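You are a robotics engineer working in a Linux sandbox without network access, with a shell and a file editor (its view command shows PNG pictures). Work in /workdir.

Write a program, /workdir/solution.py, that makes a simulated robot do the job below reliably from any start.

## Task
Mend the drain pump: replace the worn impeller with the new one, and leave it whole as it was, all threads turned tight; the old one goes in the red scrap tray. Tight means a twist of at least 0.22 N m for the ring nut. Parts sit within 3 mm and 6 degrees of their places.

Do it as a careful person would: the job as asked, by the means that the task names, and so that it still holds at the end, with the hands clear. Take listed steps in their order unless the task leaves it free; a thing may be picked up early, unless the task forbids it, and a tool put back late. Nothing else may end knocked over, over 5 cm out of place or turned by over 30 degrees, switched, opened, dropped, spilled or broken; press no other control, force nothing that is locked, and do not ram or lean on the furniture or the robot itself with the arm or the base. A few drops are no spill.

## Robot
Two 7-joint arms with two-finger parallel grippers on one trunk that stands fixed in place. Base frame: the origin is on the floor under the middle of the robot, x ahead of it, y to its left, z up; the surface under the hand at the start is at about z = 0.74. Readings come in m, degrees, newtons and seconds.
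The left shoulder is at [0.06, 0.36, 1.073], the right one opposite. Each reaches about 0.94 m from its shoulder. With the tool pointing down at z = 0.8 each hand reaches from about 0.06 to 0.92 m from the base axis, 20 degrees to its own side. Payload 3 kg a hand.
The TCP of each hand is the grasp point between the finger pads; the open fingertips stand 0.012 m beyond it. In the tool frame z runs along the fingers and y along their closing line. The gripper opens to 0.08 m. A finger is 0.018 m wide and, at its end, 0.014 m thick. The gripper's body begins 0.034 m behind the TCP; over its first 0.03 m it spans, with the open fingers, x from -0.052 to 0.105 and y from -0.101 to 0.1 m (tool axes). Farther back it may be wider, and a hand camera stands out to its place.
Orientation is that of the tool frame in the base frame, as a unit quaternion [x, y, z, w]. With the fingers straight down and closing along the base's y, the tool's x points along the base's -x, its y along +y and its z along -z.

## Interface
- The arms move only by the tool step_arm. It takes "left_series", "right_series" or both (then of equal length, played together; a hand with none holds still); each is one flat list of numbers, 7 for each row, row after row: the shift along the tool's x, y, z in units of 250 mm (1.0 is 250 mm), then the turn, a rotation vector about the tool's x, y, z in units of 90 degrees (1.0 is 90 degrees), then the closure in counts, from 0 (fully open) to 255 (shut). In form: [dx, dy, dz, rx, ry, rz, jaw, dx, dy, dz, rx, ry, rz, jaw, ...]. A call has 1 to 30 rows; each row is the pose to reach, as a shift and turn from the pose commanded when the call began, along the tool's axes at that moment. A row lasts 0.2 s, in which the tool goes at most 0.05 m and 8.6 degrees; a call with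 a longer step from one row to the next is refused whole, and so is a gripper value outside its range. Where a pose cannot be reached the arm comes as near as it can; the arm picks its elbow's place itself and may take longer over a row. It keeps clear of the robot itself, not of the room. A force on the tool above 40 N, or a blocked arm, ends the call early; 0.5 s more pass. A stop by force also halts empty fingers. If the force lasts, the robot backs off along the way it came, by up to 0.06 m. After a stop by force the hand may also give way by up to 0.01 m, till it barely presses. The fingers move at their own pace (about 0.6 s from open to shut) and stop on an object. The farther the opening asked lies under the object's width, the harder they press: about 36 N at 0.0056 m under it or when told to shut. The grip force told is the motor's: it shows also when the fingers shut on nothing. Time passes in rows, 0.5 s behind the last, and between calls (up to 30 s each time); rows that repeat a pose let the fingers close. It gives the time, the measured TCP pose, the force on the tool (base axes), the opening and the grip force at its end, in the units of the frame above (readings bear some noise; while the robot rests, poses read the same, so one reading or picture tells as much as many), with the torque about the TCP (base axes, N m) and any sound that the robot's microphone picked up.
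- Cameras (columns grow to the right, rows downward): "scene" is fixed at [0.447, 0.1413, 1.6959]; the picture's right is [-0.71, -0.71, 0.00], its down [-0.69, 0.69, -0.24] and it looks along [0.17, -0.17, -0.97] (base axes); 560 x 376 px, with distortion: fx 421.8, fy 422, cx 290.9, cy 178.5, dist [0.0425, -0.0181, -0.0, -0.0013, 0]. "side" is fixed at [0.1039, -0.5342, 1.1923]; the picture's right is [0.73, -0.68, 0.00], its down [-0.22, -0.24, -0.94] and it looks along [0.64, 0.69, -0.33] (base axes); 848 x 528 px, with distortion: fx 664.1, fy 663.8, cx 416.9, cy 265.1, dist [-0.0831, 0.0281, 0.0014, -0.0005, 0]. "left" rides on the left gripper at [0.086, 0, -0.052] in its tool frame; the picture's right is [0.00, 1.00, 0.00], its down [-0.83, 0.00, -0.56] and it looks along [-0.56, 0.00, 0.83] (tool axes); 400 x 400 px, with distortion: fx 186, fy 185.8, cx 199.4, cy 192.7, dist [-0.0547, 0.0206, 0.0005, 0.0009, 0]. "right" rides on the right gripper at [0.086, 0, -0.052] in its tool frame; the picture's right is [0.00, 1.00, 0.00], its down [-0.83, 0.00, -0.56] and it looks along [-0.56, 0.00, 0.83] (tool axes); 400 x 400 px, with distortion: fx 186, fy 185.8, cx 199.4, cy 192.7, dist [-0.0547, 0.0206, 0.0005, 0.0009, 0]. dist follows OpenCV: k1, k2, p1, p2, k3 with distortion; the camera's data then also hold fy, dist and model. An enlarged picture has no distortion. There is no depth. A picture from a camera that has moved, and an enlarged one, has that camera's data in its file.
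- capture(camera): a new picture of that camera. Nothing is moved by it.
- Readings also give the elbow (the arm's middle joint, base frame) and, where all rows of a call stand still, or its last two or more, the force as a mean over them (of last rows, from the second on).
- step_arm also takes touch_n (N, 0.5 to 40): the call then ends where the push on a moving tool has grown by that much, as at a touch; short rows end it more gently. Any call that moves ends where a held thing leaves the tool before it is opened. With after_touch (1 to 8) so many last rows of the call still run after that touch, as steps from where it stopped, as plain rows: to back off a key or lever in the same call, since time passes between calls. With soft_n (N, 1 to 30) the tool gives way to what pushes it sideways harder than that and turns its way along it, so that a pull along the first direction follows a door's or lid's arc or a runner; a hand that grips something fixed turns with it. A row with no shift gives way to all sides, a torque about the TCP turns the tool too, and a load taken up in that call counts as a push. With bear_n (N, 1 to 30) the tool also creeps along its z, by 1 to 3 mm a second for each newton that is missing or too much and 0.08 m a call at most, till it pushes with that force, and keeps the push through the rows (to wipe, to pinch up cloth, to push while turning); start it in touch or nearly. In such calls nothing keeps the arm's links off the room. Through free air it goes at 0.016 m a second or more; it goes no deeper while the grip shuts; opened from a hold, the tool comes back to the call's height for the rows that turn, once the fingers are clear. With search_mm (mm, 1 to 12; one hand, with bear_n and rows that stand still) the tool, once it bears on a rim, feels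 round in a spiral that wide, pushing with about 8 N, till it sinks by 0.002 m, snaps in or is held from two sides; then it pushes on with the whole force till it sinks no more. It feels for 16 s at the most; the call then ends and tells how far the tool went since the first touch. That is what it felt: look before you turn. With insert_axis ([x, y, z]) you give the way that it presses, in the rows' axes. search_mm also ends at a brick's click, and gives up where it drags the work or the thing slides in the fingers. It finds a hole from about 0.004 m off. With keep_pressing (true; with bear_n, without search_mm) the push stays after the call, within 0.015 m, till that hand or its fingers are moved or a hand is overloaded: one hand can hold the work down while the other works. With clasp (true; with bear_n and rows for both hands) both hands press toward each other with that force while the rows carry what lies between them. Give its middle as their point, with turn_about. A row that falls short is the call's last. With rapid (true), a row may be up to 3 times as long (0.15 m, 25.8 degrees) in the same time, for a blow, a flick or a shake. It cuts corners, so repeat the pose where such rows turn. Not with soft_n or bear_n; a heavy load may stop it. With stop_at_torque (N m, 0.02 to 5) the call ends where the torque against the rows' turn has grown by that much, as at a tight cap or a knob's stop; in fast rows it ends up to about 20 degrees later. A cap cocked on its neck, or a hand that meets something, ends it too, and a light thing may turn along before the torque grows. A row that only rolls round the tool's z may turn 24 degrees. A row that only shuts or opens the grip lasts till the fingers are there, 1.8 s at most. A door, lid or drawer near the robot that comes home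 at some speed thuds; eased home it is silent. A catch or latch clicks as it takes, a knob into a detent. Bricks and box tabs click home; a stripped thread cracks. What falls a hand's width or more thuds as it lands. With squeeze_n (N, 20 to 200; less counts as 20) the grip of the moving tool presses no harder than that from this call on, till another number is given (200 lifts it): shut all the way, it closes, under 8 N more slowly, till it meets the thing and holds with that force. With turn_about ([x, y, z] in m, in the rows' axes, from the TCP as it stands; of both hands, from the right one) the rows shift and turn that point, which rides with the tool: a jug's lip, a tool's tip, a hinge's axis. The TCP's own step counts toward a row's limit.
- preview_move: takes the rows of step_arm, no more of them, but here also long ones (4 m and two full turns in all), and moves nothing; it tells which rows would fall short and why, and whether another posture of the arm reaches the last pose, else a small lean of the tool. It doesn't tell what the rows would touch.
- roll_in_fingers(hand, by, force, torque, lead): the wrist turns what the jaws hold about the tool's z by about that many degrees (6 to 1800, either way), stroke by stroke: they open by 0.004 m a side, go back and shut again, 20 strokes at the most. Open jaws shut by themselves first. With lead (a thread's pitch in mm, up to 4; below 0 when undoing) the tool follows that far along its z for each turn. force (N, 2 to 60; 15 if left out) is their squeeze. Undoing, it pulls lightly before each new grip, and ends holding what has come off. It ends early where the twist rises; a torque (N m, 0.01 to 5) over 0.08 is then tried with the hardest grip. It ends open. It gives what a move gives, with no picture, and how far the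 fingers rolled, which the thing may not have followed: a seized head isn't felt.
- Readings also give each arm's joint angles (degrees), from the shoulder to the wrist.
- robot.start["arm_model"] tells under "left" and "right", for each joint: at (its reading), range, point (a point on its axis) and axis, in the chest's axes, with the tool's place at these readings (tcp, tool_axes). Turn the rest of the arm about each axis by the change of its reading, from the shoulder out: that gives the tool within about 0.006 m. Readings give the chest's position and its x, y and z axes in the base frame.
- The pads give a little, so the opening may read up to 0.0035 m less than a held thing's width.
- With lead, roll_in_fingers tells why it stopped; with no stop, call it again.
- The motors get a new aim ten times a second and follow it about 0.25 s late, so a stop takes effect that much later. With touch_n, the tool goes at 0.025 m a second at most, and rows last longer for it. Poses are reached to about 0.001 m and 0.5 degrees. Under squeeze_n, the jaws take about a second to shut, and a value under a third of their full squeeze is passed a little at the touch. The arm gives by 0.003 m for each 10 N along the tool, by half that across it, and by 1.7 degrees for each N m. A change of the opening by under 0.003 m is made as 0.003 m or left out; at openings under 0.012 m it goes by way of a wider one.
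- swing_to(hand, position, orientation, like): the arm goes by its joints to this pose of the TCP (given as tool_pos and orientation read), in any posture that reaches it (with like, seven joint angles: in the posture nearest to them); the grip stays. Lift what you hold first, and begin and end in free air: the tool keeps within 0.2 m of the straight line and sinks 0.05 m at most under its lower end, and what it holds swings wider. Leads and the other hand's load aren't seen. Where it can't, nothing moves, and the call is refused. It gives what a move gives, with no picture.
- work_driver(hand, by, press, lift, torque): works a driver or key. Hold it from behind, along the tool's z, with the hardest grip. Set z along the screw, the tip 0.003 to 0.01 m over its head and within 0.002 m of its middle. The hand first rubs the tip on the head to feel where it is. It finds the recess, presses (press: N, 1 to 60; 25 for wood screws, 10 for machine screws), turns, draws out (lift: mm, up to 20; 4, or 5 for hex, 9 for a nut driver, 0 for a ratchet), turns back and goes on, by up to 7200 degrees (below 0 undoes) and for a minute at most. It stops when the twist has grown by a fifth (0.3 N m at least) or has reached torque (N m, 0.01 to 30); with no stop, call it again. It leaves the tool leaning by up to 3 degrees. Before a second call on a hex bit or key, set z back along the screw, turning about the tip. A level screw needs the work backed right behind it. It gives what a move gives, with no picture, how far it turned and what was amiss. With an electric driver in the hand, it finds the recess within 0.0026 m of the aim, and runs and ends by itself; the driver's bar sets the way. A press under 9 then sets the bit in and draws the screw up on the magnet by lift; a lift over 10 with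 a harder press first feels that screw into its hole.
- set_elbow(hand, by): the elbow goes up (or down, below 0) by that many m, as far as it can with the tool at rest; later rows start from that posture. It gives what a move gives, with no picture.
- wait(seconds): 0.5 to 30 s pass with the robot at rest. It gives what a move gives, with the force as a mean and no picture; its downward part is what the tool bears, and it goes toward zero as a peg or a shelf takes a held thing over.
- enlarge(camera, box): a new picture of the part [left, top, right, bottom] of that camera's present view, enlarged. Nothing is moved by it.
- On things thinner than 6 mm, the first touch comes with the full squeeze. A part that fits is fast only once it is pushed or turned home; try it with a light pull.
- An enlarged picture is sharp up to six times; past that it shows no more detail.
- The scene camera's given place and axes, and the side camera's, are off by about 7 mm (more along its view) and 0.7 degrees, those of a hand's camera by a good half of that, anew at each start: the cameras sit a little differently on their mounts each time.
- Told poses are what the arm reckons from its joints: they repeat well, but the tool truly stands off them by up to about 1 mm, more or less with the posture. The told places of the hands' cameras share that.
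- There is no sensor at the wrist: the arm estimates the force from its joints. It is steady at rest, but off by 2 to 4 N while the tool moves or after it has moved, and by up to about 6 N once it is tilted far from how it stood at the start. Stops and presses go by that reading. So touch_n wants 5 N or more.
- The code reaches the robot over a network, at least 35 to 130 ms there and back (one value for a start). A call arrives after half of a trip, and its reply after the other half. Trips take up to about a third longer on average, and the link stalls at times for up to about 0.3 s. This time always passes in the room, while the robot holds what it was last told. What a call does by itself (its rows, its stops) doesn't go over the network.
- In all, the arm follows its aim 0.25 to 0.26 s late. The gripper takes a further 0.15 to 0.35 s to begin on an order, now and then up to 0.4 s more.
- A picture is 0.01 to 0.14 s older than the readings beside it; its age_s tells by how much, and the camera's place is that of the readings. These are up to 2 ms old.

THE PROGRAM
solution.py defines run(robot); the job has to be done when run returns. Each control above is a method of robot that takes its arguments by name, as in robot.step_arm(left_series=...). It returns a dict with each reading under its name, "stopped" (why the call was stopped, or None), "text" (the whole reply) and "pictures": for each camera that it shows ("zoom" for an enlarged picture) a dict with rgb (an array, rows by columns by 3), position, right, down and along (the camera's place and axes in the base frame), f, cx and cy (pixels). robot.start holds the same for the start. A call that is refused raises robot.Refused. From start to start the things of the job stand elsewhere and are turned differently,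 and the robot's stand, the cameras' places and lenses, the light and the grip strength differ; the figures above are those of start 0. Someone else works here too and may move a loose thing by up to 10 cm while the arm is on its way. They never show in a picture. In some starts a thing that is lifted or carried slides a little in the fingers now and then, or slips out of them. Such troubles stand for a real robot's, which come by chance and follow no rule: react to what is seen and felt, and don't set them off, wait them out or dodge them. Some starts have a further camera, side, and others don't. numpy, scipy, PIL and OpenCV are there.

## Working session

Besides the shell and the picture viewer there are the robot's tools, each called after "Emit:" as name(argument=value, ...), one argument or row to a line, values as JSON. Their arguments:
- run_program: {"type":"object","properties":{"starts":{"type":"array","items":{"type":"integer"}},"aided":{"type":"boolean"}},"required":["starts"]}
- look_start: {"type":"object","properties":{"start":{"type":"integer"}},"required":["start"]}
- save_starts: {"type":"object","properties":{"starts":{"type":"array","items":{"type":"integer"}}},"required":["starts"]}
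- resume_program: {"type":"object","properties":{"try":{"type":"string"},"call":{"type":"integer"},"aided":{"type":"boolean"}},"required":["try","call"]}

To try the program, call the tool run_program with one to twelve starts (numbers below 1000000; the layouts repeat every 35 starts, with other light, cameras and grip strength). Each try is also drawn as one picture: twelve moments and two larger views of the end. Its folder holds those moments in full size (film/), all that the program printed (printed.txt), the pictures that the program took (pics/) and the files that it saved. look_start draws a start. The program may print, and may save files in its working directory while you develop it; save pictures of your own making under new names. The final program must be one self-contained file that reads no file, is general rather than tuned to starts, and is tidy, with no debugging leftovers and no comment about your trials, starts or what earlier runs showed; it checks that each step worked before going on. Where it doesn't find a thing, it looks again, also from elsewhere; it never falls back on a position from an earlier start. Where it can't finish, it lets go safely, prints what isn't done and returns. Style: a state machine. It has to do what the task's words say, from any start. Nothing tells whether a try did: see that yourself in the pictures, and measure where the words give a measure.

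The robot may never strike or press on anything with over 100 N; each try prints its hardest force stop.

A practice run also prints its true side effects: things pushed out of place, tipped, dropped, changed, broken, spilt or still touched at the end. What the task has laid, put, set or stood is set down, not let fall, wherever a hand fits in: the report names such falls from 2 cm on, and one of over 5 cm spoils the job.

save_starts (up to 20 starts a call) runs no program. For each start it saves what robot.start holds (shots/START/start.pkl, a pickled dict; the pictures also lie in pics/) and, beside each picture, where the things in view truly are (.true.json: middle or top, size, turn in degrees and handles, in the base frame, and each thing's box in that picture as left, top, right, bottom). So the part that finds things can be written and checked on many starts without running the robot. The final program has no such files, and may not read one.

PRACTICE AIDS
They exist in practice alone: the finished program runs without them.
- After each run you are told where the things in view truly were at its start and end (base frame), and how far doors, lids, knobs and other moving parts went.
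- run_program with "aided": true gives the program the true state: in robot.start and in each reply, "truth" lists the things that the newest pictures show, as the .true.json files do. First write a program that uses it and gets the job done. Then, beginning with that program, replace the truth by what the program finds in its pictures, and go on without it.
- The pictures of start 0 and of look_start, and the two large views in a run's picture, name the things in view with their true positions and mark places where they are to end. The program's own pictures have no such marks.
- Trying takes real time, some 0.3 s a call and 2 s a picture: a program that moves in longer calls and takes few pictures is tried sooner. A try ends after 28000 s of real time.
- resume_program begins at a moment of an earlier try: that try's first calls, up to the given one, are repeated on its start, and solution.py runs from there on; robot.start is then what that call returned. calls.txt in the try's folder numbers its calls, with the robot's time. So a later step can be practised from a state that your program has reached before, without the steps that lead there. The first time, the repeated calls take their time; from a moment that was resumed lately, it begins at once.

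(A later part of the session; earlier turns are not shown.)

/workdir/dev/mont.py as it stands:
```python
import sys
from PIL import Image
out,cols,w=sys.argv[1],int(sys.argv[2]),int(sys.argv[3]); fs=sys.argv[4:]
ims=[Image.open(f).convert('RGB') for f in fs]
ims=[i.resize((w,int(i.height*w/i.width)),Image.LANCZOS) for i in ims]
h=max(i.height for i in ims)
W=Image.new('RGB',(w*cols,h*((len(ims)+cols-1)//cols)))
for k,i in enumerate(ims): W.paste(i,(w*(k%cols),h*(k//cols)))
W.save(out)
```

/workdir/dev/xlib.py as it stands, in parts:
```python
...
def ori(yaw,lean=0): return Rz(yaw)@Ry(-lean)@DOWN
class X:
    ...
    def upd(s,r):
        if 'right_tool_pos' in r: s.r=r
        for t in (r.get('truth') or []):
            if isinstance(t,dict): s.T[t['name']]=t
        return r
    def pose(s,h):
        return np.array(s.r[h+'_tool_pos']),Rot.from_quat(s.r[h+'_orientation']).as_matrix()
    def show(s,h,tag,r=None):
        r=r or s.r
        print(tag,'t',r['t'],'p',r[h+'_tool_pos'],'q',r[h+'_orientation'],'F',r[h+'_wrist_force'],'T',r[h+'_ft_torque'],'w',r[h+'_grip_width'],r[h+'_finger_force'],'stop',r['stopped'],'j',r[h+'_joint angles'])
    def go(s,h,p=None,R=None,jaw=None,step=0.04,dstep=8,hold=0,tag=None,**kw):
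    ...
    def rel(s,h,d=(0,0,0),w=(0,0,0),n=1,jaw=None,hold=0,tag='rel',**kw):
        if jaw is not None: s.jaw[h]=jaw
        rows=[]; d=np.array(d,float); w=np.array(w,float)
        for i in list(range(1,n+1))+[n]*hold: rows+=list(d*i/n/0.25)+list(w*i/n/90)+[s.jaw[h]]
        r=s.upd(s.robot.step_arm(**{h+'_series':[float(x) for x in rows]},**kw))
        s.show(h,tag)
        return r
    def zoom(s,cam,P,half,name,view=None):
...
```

View /workdir/v/a.png

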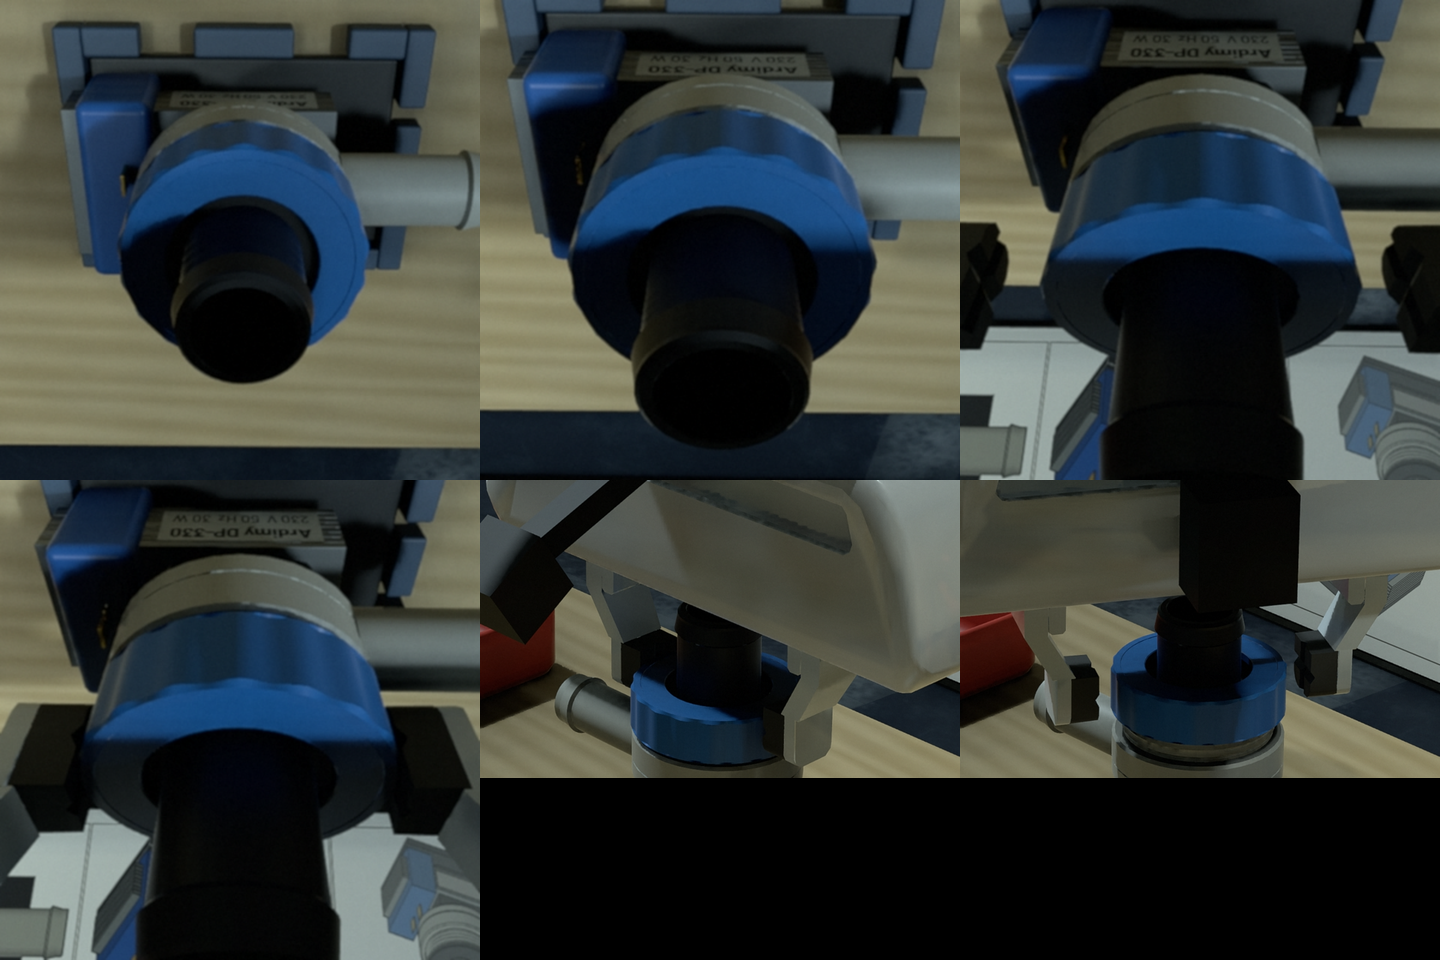

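```bash
cd /workdir && tail -3 runs/004_start0/calls.txt; cat > dev/e2.py <<'E'
def run(robot):
    x=X(robot); h='right'
    side=robot.capture(camera='side')['pictures']['side']
    x.upd(robot.wait(seconds=0.5))
    P=np.array([0.655,0,0.819])
    def tr(*ns):
        r=robot.enlarge(camera='side',box=[300,250,560,480])
        for t in r['truth']:
            if t['name'] in ns: print('    ',t['name'],t['centre'],t['yaw'],t['tilt'],t['foot_top_z'])
    for i in range(6):
        r=x.upd(robot.roll_in_fingers(hand=h,by=-90,force=30,lead=-2.5)); print(r['text'].split('chest axes')[1][50:]); x.show(h,'roll')
        tr('ring nut','drain pump body')
        if r[h+'_finger_force']>5: break
    x.jaw[h]=255
    p,R=x.pose(h)
    x.go(h,p+[0,0,0.05],step=0.01,hold=1); tr('ring nut','pump cover')
    x.go(h,None,ori(0),hold=1)
    x.zoom(h,P+[0,0,0.03],0.06,'b0',robot.capture(camera=h)['pictures'][h])
    x.go(h,[0.655,-0.2,0.88]); 
    x.go(h,[0.655,-0.2,0.775],step=0.02)
    x.go(h,[0.655,-0.2,0.76],step=0.003,touch_n=6); tr('ring nut')
    x.rel(h,jaw=0,hold=2)
    x.go(h,[0.655,-0.2,0.9])
    x.zoom(h,[0.655,-0.2,0.765],0.05,'b1',robot.capture(camera=h)['pictures'][h])
    x.go(h,[0.655,0,0.9],hold=1)
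    x.zoom(h,P,0.05,'b2',robot.capture(camera=h)['pictures'][h])
    x.zoom('side',P+[0,0,0.01],0.04,'b3',side)
    x.go(h,[0.655,0,0.84],step=0.02,hold=1)
    x.rel(h,jaw=255,hold=2)
    x.go(h,[0.655,0,0.9],step=0.01,hold=1); tr('pump cover','drain pump body')
    x.zoom('side',P+[0,0,0.03],0.06,'b4',side)
    x.zoom(h,P+[0,0,0.07],0.05,'b5',robot.capture(camera=h)['pictures'][h])
    x.go(h,[0.73,-0.13,0.9]); 
    x.go(h,[0.73,-0.13,0.79],step=0.02)
    x.go(h,[0.73,-0.13,0.77],step=0.003,touch_n=6); tr('pump cover')
    x.rel(h,jaw=0,hold=2)
    x.go(h,[0.73,-0.13,0.9])
    x.go(h,[0.655,0,0.9],hold=1)
    x.zoom(h,P,0.035,'b6',robot.capture(camera=h)['pictures'][h])
    x.zoom('side',P+[0,0,0.0],0.04,'b7',side)
    x.go(h,[0.655,0,0.832],jaw=150,step=0.02,hold=1)
    x.rel(h,jaw=255,hold=2)
    x.zoom(h,P,0.035,'b8',robot.capture(camera=h)['pictures'][h])
    for i in range(6):
        x.rel(h,[0,0,-0.003],hold=2); 
    tr('worn impeller','drain pump body')
    x.go(h,[0.655,0,0.9],step=0.01,hold=1); tr('worn impeller','drain pump body')
    x.zoom(h,P+[0,0,0.07],0.035,'b9',robot.capture(camera=h)['pictures'][h])
    x.zoom(h,P,0.035,'b10',robot.capture(camera=h)['pictures'][h])
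    x.zoom('side',P+[0,0,0.03],0.06,'b11',side)
E
cat dev/xlib.py dev/e2.py > solution.py
```

```text
20 76.6 s enlarge
21 97.3 s roll_in_fingers
22 97.4 s enlarge
```

Emit:
resume_program(
  try="runs/004_start0",
  call=21,
  aided=true,
)

```text
start 0: the program ran to its end; ended at 280 s after 90 calls; force stops 0; side effects: pump cover is still touched; picture: runs/005_start0/film.png
truly, at the start (base frame, m): new impeller middle [0.61, -0.109, 0.77], turned 31.0 degrees; pump cover middle [0.655, 0.0, 0.834], turned -90.0 degrees; ring nut middle [0.655, 0.0, 0.819], turned -90.0 degrees; worn impeller middle [0.655, 0.0, 0.816], turned -90.0 degrees; pump scrap top [0.675, 0.215, 0.758], turned -90.0 degrees; red scrap tray middle [0.675, 0.215, 0.769], turned -90.0 degrees; drain pump body middle [0.655, 0.007, 0.787], turned -90.0 degrees; drain pump board middle [0.655, 0.0, 0.751], turned -90.0 degrees; orange tape gun middle [0.916, -0.44, 0.782], turned 8.0 degrees; drain pump leaflet middle [0.943, -0.017, 0.873], turned -91.0 degrees; orange gun brake knob middle [0.89, -0.534, 0.823], turned to 0.0 degrees (shut 0.0, open 180.0); orange gun tape guide middle [0.957, -0.433, 0.786], turned to -0.2 degrees (shut 0.0, open 38.0)
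truly, at the end (base frame, m): new impeller middle [0.61, -0.109, 0.77], turned 31.0 degrees; pump cover middle [0.655, 0.001, 0.898], turned -90.0 degrees; ring nut middle [0.707, -0.1, 0.762], turned -27.0 degrees; worn impeller middle [0.655, 0.001, 0.816], turned -90.0 degrees; pump scrap top [0.675, 0.215, 0.758], turned -90.0 degrees; drain pump body middle [0.655, 0.008, 0.787], turned -90.0 degrees; drain pump board middle [0.655, 0.0, 0.751], turned -90.0 degrees; red scrap tray middle [0.675, 0.215, 0.769], turned -90.0 degrees; drain pump leaflet middle [0.943, -0.017, 0.873], turned -91.0 degrees
truly, parts that move: orange gun brake knob turns from 0 (shut) to 180 (open) degrees: 0 at the start, 0 to 0 on the way, 0 at the end; orange gun tape guide turns from 0 (shut) to 38 (open) degrees: -0.2 at the start, -0.2 to -0.2 on the way, -0.2 at the end
1, 86.2, 87.6, -90.9, 85.4, -208.7]
go t 265.3 p [0.6551, 0.0002, 0.8997] q [0.733, 0.68, 0.011, 0.015] F [0.3, 0.8, -0.2] T [-0.27, 0.05, -0.06] w 0.0797 0.1 stop None j [-21.1, 79.4, 84.6, 88.0, -81.2, 84.6, -199.6]
zoom b6 [154, 146, 237, 229] (400, 400, 3) 889.1 218.9 225.2
zoom b7 [416, 312, 479, 375] (527, 848, 3) 5527.9 168.4 -390.5
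go t 267.5 p [0.6549, -0.0007, 0.8357] q [0.734, 0.679, 0.009, 0.014] F [-2.2, -2.2, 9.0] T [-0.1, 0.17, 0.09] w 0.0329 0.2 stop None j [-20.4, 83.1, 79.9, 87.7, -84.5, 79.9, -199.3]
rel t 269.5 p [0.6545, -0.0002, 0.8359] q [0.732, 0.681, 0.012, 0.013] F [-2.1, 0.3, 9.8] T [-0.17, 0.27, 0.11] w 0.0273 36.2 stop None j [-20.6, 83.1, 79.9, 88.0, -84.6, 79.6, -199.3]
zoom b8 [136, 187, 260, 310] (400, 400, 3) 586.5 205.0 19.5
rel t 270.9 p [0.6545, -0.0002, 0.836] q [0.733, 0.68, 0.012, 0.015] F [-0.7, 1.1, 4.2] T [-0.18, 0.12, 0.07] w 0.0273 35.9 stop None j [-20.6, 83.0, 79.8, 88.1, -84.7, 79.5, -199.1]
rel t 272.1 p [0.6546, -0.0004, 0.8379] q [0.733, 0.68, 0.012, 0.016] F [-2.3, 1.8, -2.1] T [-0.31, -0.26, -0.02] w 0.0273 36.4 stop None j [-20.6, 82.7, 79.9, 88.2, -84.6, 79.6, -199.0]
rel t 273.2 p [0.6547, -0.0003, 0.8411] q [0.733, 0.68, 0.012, 0.016] F [-0.8, 1.3, -0.4] T [-0.21, -0.07, -0.1] w 0.0273 36.1 stop None j [-20.7, 82.5, 80.0, 88.3, -84.4, 79.8, -199.0]
rel t 274.4 p [0.6548, -0.0004, 0.8443] q [0.733, 0.68, 0.012, 0.016] F [-1.2, 1.4, -1.2] T [-0.28, 0.0, -0.1] w 0.0273 35.4 stop None j [-20.7, 82.2, 80.2, 88.3, -84.1, 79.9, -199.0]
rel t 275.6 p [0.6545, -0.0001, 0.847] q [0.733, 0.68, 0.012, 0.016] F [-2.3, 0.2, -1.6] T [-0.13, -0.15, -0.03] w 0.0273 35.5 stop None j [-20.7, 82.0, 80.3, 88.3, -83.9, 80.1, -199.0]
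rel t 276.8 p [0.6545, -0.0004, 0.85] q [0.733, 0.68, 0.012, 0.016] F [-0.7, 1.4, -0.4] T [-0.24, 0.0, -0.09] w 0.0273 35.9 stop None j [-20.8, 81.8, 80.5, 88.4, -83.7, 80.2, -199.1]
     worn impeller [0.655, 0.001, 0.816] -90.0 0 [0.8, 0.832]
     drain pump body [0.655, 0.008, 0.787] -90.0 0 [0.754, 0.82]
go t 278.8 p [0.6545, 0.0002, 0.9003] q [0.733, 0.68, 0.012, 0.016] F [0.1, -0.1, 0.0] T [-0.12, 0.2, -0.05] w 0.0273 35.8 stop None j [-21.2, 78.7, 84.0, 88.3, -80.7, 83.9, -199.6]
     worn impeller [0.655, 0.001, 0.816] -90.0 0 [0.8, 0.832]
     drain pump body [0.655, 0.008, 0.787] -90.0 0 [0.754, 0.82]
zoom b9 [134, 193, 263, 323] (400, 400, 3) 556.5 203.2 -0.9
zoom b10 [154, 146, 237, 229] (400, 400, 3) 889.1 218.9 225.2
zoom b11 [400, 274, 495, 369] (527, 848, 3) 3668.6 254.1 -49.2
```

```bash
cd /workdir/runs/005_start0; cut -c1-250 printed.txt | head -60;python3 /workdir/dev/mont.py /workdir/v/a.png 3 480 b0.png b1.png b2.png b3.png b4.png b5.png
```

```text
0]]
fingers rolled: -90.0
strokes: 2
roll t 120.0 p [0.655, 0.0005, 0.8329] q [0.964, 0.265, -0.001, -0.001] F [-1.1, 1.1, -1.0] T [-0.28, 0.07, -0.01] w 0.0732 0.1 stop None j [0.4, 51.1, 38.1, 89.5, -36.9, 52.6, -159.6]
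     ring nut [0.655, 0.0, 0.827] -119.0 0 [0.819, 0.834]
     drain pump body [0.655, 0.007, 0.787] -89.0 0 [0.754, 0.82]
0]]
fingers rolled: -90.0
strokes: 2
roll t 134.4 p [0.6552, 0.0002, 0.8332] q [0.863, 0.505, -0.002, -0.001] F [0.3, 0.4, -2.0] T [-0.22, 0.2, -0.09] w 0.0738 0.1 stop None j [-2.4, 53.1, 42.2, 89.0, -41.1, 54.6, -187.6]
     ring nut [0.655, 0.0, 0.827] -29.0 0 [0.819, 0.834]
     drain pump body [0.655, 0.007, 0.787] -89.0 0 [0.754, 0.82]
0]]
fingers rolled: -90.0
strokes: 2
roll t 156.0 p [0.6554, 0.0006, 0.8333] q [0.964, 0.267, -0.002, 0.0] F [-0.5, 1.3, -0.3] T [-0.31, 0.06, 0.02] w 0.0732 0.3 stop None j [1.2, 50.7, 37.2, 89.4, -36.1, 52.5, -160.2]
     ring nut [0.655, 0.0, 0.827] 62.0 0 [0.819, 0.834]
     drain pump body [0.655, 0.007, 0.787] -89.0 0 [0.754, 0.82]
0]]
fingers rolled: -90.0
strokes: 2
roll t 170.2 p [0.6552, 0.0007, 0.8346] q [0.861, 0.509, 0.001, -0.005] F [0.2, 0.5, 0.3] T [-0.22, 0.16, 0.08] w 0.0738 0.1 stop None j [-2.3, 52.7, 41.7, 89.3, -40.2, 53.8, -188.5]
     ring nut [0.655, 0.0, 0.827] 152.0 0 [0.819, 0.834]
     drain pump body [0.655, 0.007, 0.787] -89.0 0 [0.754, 0.82]
0]]
fingers rolled: -90.0
strokes: 2
roll t 191.8 p [0.655, 0.0004, 0.8345] q [0.963, 0.27, 0.0, -0.004] F [-0.3, 0.8, -1.1] T [-0.19, 0.03, 0.02] w 0.0732 0.1 stop None j [1.2, 50.3, 36.9, 89.9, -35.3, 51.8, -160.9]
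     ring nut [0.655, 0.0, 0.827] -117.0 0 [0.819, 0.834]
     drain pump body [0.655, 0.007, 0.787] -89.0 0 [0.754, 0.82]
0]]
fingers rolled: -90.0
strokes: 2
roll t 206.0 p [0.6553, 0.0002, 0.835] q [0.859, 0.512, 0.001, -0.005] F [0.1, 0.9, -1.2] T [-0.27, 0.11, 0.03] w 0.0741 0.2 stop None j [-2.1, 52.4, 41.4, 89.5, -39.9, 53.6, -189.1]
     ring nut [0.655, 0.0, 0.827] -27.0 0 [0.819, 0.834]
     drain pump body [0.655, 0.007, 0.787] -89.0 0 [0.754, 0.82]
go t 207.8 p [0.6551, -0.0001, 0.8861] q [0.859, 0.512, 0.002, -0.004] F [-2.7, 2.5, -1.4] T [-0.38, -0.24, -0.03] w 0.0 16.9 stop stopped in row 7 (right hand): the held thing left the tool; the commanded pose is now the measured one j [-3.9, 47.8, 
     pump cover [0.655, 0.0, 0.834] -89.0 0 [0.814, 0.854]
     ring nut [0.655, 0.0, 0.827] -23.0 0 [0.819, 0.834]
go t 209.5 p [0.6554, -0.0005, 0.8859] q [0.682, 0.731, 0.003, -0.003] F [-1.5, 1.6, -1.3] T [-0.3, -0.11, 0.1] w 0.0 26.8 stop None j [-21.1, 86.8, 89.5, 86.5, -86.5, 89.2, -208.6]
zoom b0 [106, 131, 290, 315] (400, 400, 3) 393.0 203.5 133.3
go t 210.5 p [0.6556, -0.0137, 0.8857] q [0.682, 0.731, 0.002, -0.003] F [0.7, 0.7, 0.1] T [-0.24, 0.08, -0.04] w 0.0 26.5 stop None j [-23.2, 89.0, 91.5, 88.4, -88.8, 91.2, -208.8]
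go t 211.4 p [0.6556, -0.0238, 0.8802] q [0.684, 0.73, 0.002, -0.003] F [-1.1, 1.6, -1.2] T [-0.27, -0.03, 0.0] w 0.0 26.8 stop None j [-24.8, 89.1, 90.9, 89.8, -88.9, 90.6, -208.8]
go t 213.8 p [0.6561, -0.0424, 0.8681] q [0.688, 0.725, 0.003, -0.003] F [0.5, 2.5, -1.2] T [-0.37, 0.22, 0.11] w 0.0 27.0 stop None j [-27.8, 91.7, 91.6, 92.3, -91.4, 91.3, -208.6]
go t 215.5 p [0.6563, -0.0539, 0.861] q [0.688, 0.726, 0.003, -0.003] F [1.4, 1.1, 0.7] T [-0.22, 0.27, 0.1] w 0.0 27.0 stop None j [-29.5, 88.3, 88.0, 93.5, -88.2, 87.5, -209.1]
go t 217.3 p [0.6565, -0.067, 0.8536] q [0.691, 0.723, 0.002, -0.004] F [0.9, 1.1, -1.8] T [-0.16, 0.2, -0.05] w 0.0 27.1 stop None j [-31.4, 88.1, 87.0, 95.0, -88.1, 86.4, -209.1]
go t 218.5 p [0.6565, -0.0717, 0.8502] q [0.695, 0.719, 0.003, -0.001] F [-0.2, 1.5, -1.1] T [-0.26, 0.18, 0.03] w 0.0 27.4 stop None j [-32.1, 90.6, 88.5, 95.6, -90.9, 88.2, -208.5]
go t 220.2 p [0.6538, -0.0825, 0.8426] q [0.697, 0.717, 0.004, -0.001] F [-0.4, 2.0, -0.6] T [-0.26, 0.04, 0.1] w 0.0 27.6 stop None j [-34.1, 98.7, 93.4, 97.6, -98.2, 94.0, -208.7]
go t 222.4 p [0.6535, -0.0996, 0.8305] q [0.697, 0.717, 0.004, 0.003] F [-1.3, 0.8, 0.3] T [-0.13, -0.11, -0.01] w 0.0 27.2 stop None j [-36.5, 91.4, 86.6, 99.3, -92.4, 86.5, -208.8]
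go t 223.8 p [0.6545, -0.1077, 0.827] q [0.7, 0.714, 0.004, 0.004] F [-1.6, 1.6, -1.3] T [-0.21, -0.03, 0.06] w 0.0 26.8 stop None j [-37.0, 86.9, 83.0, 99.7, -88.7, 82.3, -208.7]
go t 224.9 p [0.6541, -0.1123, 0.8244] q [0.7, 0.714, 0.004, 0.004] F [-0.7, 0.3, -0.8] T [-0.03, 0.02, 0.07] w 0.0 27.1 stop None j [-37.7, 86.9, 82.8, 100.1, -88.8, 82.0, -209.0]
go t 226.1 p [0.6548, -0.1162, 0.8222] q [0.703, 0.711, 0.004, 0.003] F [0.6, 1.9, -0.8] T [-0.24, 0.1, 0.04] w 0.0 26.9 stop None j [-38.5, 89.7, 84.4, 100.4, -91.2, 84.1, -208.7]
go t 227.1 p [0.6542, -0.1181, 0.8207] q [0.703, 0.711, 0.004, 0.004] F [-1.7, 1.3, -1.6] T [-0.16, -0.06, 0.04] w 0.0 26.7 stop None j [-38.7, 88.7, 83.5, 100.6, -90.5, 83.1, -208.7]
go t 228.2 p [0.6556, -0.1233, 0.8177] q [0.705, 0.709, 0.007, 0.004] F [-0.6, 2.7, -0.8] T [-0.38, 0.02, 0.07] w 0.0 26.5 stop None j [-39.1, 86.7, 81.8, 101.0, -89.0, 80.7, -208.7]
go t 229.4 p [0.6551, -0.1277, 0.8159] q [0.705, 0.71, 0.006, 0.005] F [-0.4, 1.9, -0.9] T [-0.35, 0.02, 0.03] w 0.0 27.0 stop None j [-39.5, 85.6, 80.8, 101.4, -88.3, 79.6, -208.9]
go t 230.4 p [0.6552, -0.1302, 0.8142] q [0.705, 0.709, 0.007, 0.004] F [-0.1, 1.3, 0.5] T [-0.37, 0.1, 0.03] w 0.0 27.4 stop None j [-40.2, 88.1, 82.3, 101.6, -90.3, 81.5, -209.0]
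go t 231.4 p [0.6546, -0.1322, 0.8124] q [0.705, 0.709, 0.006, 0.005] F [-0.1, 1.2, -0.5] T [-0.33, 0.08, 0.07] w 0.0 26.6 stop None j [-40.6, 88.8, 82.6, 101.8, -91.1, 82.0, -209.1]
     ring nut [0.655, 0.0, 0.827] -23.0 0 [0.819, 0.834]
rel t 233.2 p [0.6546, -0.1322, 0.8124] q [0.707, 0.707, 0.006, 0.005] F [0.6, 1.2, -2.4] T [-0.3, 0.09, 0.05] w 0.0794 0.0 stop None j [-40.6, 88.7, 82.5, 101.8, -91.0, 81.9, -208.7]
go t 234.0 p [0.6549, -0.1358, 0.8163] q [0.707, 0.707, 0.006, 0.006] F [0.0, 0.5, -2.4] T [-0.22, 0.1, -0.08] w 0.0794 0.0 stop None j [-40.7, 85.6, 80.9, 102.2, -88.5, 79.7, -208.9]
```

View /workdir/v/a.png

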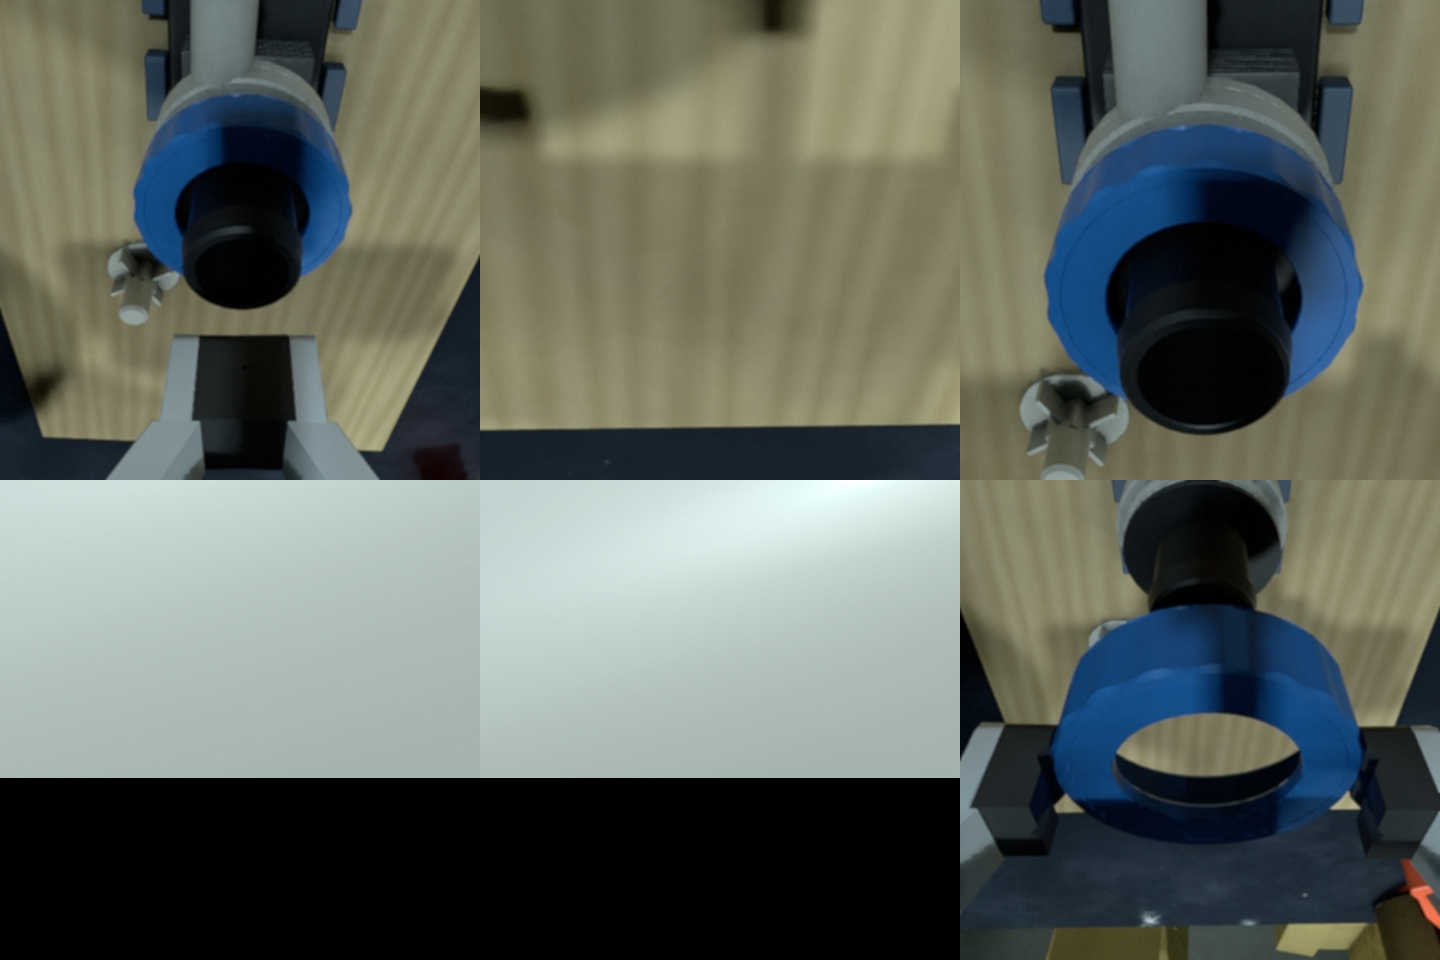

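```bash
cd /workdir && cat >> dev/xlib.py <<'E'
    def tr(s,*ns):
        for n in ns:
            t=s.T.get(n)
            if t: print('      ',n,t['centre'],t['yaw'],t['tilt'],t['foot_top_z'])
    def cam(s,h):
        p,R=s.pose(h)
        return dict(position=p+R@[0.086,0,-0.052],right=R[:,1],down=R@[-.8267,0,-.5626],along=R@[-.5626,0,.8267],f=186,cx=199.4,cy=192.7,rgb=np.zeros((400,400,3)))
    def hz(s,h,P,half,name): return s.zoom(h,P,half,name,s.cam(h))
E
sed -i "s/,'j',r\[h+'_joint angles'\])/,'j4,7',r[h+'_joint angles'][3::3], [l for l in r['text'].split('chest axes')[1].split('\\\\n')[1:] if 'allow' not in l] or '')/; s/        print('zoom',name.*//" dev/xlib.py
cat > dev/e3.py <<'E'
def run(robot):
    x=X(robot); h='right'
    side=robot.start['pictures']['side']
    P=np.array(x.T['ring nut']['centre']); X0,Y0=P[:2]
    x.go(h,[X0,Y0,0.88],ori(0),hold=1)
    z=0.826
    x.go(h,[X0,Y0,z],ori(0),step=0.02,hold=1)
    for i in range(7):
        x.rel(h,jaw=255,hold=2,tag='shut')
        if i==0:
            for k in range(6): x.rel(h,w=[0,0,-2],hold=2,tag='break')
            x.rel(h,[0,0,-0.00125],[0,0,-158],n=20,hold=2,tag='turn')
        else: x.rel(h,[0,0,-0.00125],[0,0,-170],n=20,hold=2,tag='turn')
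        x.rel(h,[0,0,-0.001],hold=2,tag='pull')
        x.zoom('side',P,0.06,'c%d'%i,side); x.tr('ring nut','drain pump body')
        x.rel(h,[0,0,0.001],hold=1,tag='unpull')
        x.rel(h,jaw=0,hold=2,tag='open')
        x.rel(h,w=[0,0,170],n=8,hold=1,tag='back')
    x.rel(h,jaw=255,hold=2,tag='shut')
    x.go(h,[X0,Y0,0.885],step=0.01,hold=1)
    x.hz(h,[X0,Y0,0.86],0.06,'b0'); x.tr('ring nut')
    x.zoom('side',P+[0,0,0.025],0.05,'b1',side)
    x.go(h,[X0,Y0-0.2,0.885]); 
    x.go(h,[X0,Y0-0.2,0.78],step=0.02)
    x.go(h,[X0,Y0-0.2,0.76],step=0.003,touch_n=6)
    x.rel(h,jaw=0,hold=2)
    x.go(h,[X0,Y0-0.2,0.84])
    x.hz(h,[X0,Y0-0.2,0.765],0.05,'b2'); x.tr('ring nut')
    x.go(h,[X0,Y0-0.2,0.89])
    x.go(h,[X0,Y0,0.89],hold=1)
    x.hz(h,P,0.05,'b3')
    x.go(h,[X0,Y0,0.842],step=0.02,hold=1)
    x.rel(h,jaw=255,hold=2)
    x.go(h,[X0,Y0,0.89],step=0.01,hold=1)
    x.zoom('side',P+[0,0,0.03],0.06,'b4',side); x.tr('pump cover','drain pump body')
    x.hz(h,P+[0,0,0.05],0.05,'b5')
    x.go(h,[X0+0.07,Y0-0.14,0.89]); 
    x.go(h,[X0+0.07,Y0-0.14,0.795],step=0.02)
    x.go(h,[X0+0.07,Y0-0.14,0.77],step=0.003,touch_n=6)
    x.rel(h,jaw=0,hold=2)
    x.go(h,[X0+0.07,Y0-0.14,0.87])
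    x.hz(h,[X0+0.07,Y0-0.14,0.77],0.05,'b12'); x.tr('pump cover')
    x.go(h,[X0,Y0,0.88],hold=1)
    x.hz(h,P,0.035,'b6')
    x.zoom('side',P,0.035,'b7',side)
    x.go(h,[X0,Y0,0.833],jaw=150,step=0.02,hold=1)
    x.rel(h,jaw=255,hold=2)
    x.hz(h,P,0.035,'b8')
    for i in range(6):
        x.rel(h,[0,0,-0.003],hold=2); 
    x.go(h,[X0,Y0,0.88],step=0.01,hold=1)
    x.hz(h,P+[0,0,0.045],0.035,'b9'); x.tr('worn impeller','drain pump body')
    x.zoom('side',P+[0,0,0.025],0.045,'b11',side)
    x.go(h,[X0+0.02,Y0+0.215,0.88])
    x.go(h,[X0+0.02,Y0+0.215,0.80],step=0.02)
    x.go(h,[X0+0.02,Y0+0.215,0.78],step=0.003,touch_n=6)
    x.rel(h,jaw=150,hold=2)
    x.go(h,[X0+0.02,Y0+0.215,0.88])
    x.hz(h,[X0+0.02,Y0+0.215,0.77],0.07,'b13'); x.tr('worn impeller')
    x.go(h,[X0,Y0,0.88],hold=1)
    x.hz(h,P,0.035,'b10')
    x.zoom('side',P,0.035,'b14',side)
E
cat dev/xlib.py dev/e3.py > solution.py; python3 -m py_compile solution.py
```

```text
(no output)
```

Emit:
run_program(
  starts=[0],
  aided=true,
)

```text
start 0: the program crashed; ended at 916 s after 1086 calls; force stops 0; side effects: pump worn is still touched; picture: runs/006_start0/film.png
truly, at the start (base frame, m): new impeller middle [0.61, -0.109, 0.77], turned 31.0 degrees; pump cover middle [0.655, 0.0, 0.834], turned -90.0 degrees; ring nut middle [0.655, 0.0, 0.819], turned -90.0 degrees; worn impeller middle [0.655, 0.0, 0.816], turned -90.0 degrees; pump scrap top [0.675, 0.215, 0.758], turned -90.0 degrees; red scrap tray middle [0.675, 0.215, 0.769], turned -90.0 degrees; drain pump body middle [0.655, 0.007, 0.787], turned -90.0 degrees; drain pump board middle [0.655, 0.0, 0.751], turned -90.0 degrees; orange tape gun middle [0.916, -0.44, 0.782], turned 8.0 degrees; drain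 pump leaflet middle [0.943, -0.017, 0.873], turned -91.0 degrees; orange gun brake knob middle [0.89, -0.534, 0.823], turned to 0.0 degrees (shut 0.0, open 180.0); orange gun tape guide middle [0.957, -0.433, 0.786], turned to -0.2 degrees (shut 0.0, open 38.0)
truly, at the end (base frame, m): new impeller middle [0.61, -0.109, 0.77], turned 31.0 degrees; pump cover middle [0.725, -0.141, 0.774], turned -89.0 degrees; ring nut middle [0.655, -0.201, 0.762], turned 20.0 degrees; worn impeller middle [0.671, 0.165, 0.848], turned -88.0 degrees; pump scrap top [0.675, 0.215, 0.758], turned -90.0 degrees; red scrap tray middle [0.675, 0.215, 0.769], turned -90.0 degrees; drain pump body middle [0.655, 0.007, 0.787], turned -90.0 degrees; drain pump board middle [0.655, 0.0, 0.751], turned -90.0 degrees; drain pump leaflet middle [0.943, -0.017, 0.873], turned -91.0 degrees; clear tape roll middle [0.906, 0.492, 0.776], turned -66.0 degrees
truly, parts that move: orange gun brake knob turns from 0 (shut) to 180 (open) degrees: 0 at the start, 0 to 0 on the way, 0 at the end; orange gun tape guide turns from 0 (shut) to 38 (open) degrees: -0.2 at the start, -0.2 to -0.2 on the way, -0.2 at the end; orange gun hub turns from 0 (shut) to 360 (open) degrees: -0 at the start, -0 to -0 on the way, -0 at the end; orange gun roller turns from 0 (shut) to 360 (open) degrees: -0 at the start, -0 to -0 on the way, -0 at the end
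03, in _run_module_as_main
  File "<frozen runpy>", line 88, in _run_code
  File "solution.py", line 120, in run
    x.go(h,[X0+0.02,Y0+0.215,0.78],step=0.003,touch_n=6)
    ~~~~^^^^^^^^^^^^^^^^^^^^^^^^^^^^^^^^^^^^^^^^^^^^^^^^
  File "solution.py", line 32, in go
    return s.go(h,p,R,step=step,dstep=dstep,hold=hold,tag=tag,**kw)
           ~~~~^^^^^^^^^^^^^^^^^^^^^^^^^^^^^^^^^^^^^^^^^^^^^^^^^^^^
  File "solution.py", line 32, in go
    return s.go(h,p,R,step=step,dstep=dstep,hold=hold,tag=tag,**kw)
           ~~~~^^^^^^^^^^^^^^^^^^^^^^^^^^^^^^^^^^^^^^^^^^^^^^^^^^^^
  File "solution.py", line 32, in go
    return s.go(h,p,R,step=step,dstep=dstep,hold=hold,tag=tag,**kw)
           ~~~~^^^^^^^^^^^^^^^^^^^^^^^^^^^^^^^^^^^^^^^^^^^^^^^^^^^^
  [Previous line repeated 985 more times]
  File "solution.py", line 30, in go
    s.go(h,p0+(p-p0)*f*.95,R0@Rot.from_rotvec(w*f*.95,degrees=True).as_matrix(),step=step,dstep=dstep,**kw)
    ~~~~^^^^^^^^^^^^^^^^^^^^^^^^^^^^^^^^^^^^^^^^^^^^^^^^^^^^^^^^^^^^^^^^^^^^^^^^^^^^^^^^^^^^^^^^^^^^^^^^^^^
  File "solution.py", line 35, in go
    r=s.upd(s.robot.step_arm(**{h+'_series':[float(x) for x in rows]},**kw))
            ~~~~~~~~~~~~~~~~^^^^^^^^^^^^^^^^^^^^^^^^^^^^^^^^^^^^^^^^^^^^^^^
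    ~~~~~~~~~^^^^^^^^^^^^^^^^^^^^^^^^^^^^^^^^^^^^^^^^^^^^^^^^^^^^^^^^^^^^^^^^^^^^^^^^^^^^^^^^^^^^
    for chunk in iterable:
                 ^^^^^^^^
    yield from _iterencode_dict(o, _current_indent_level)
    yield from chunks
    yield from chunks
    yield buf + _floatstr(value)
                ~~~~~~~~~^^^^^^^
RecursionError: maximum recursion depth exceeded
```

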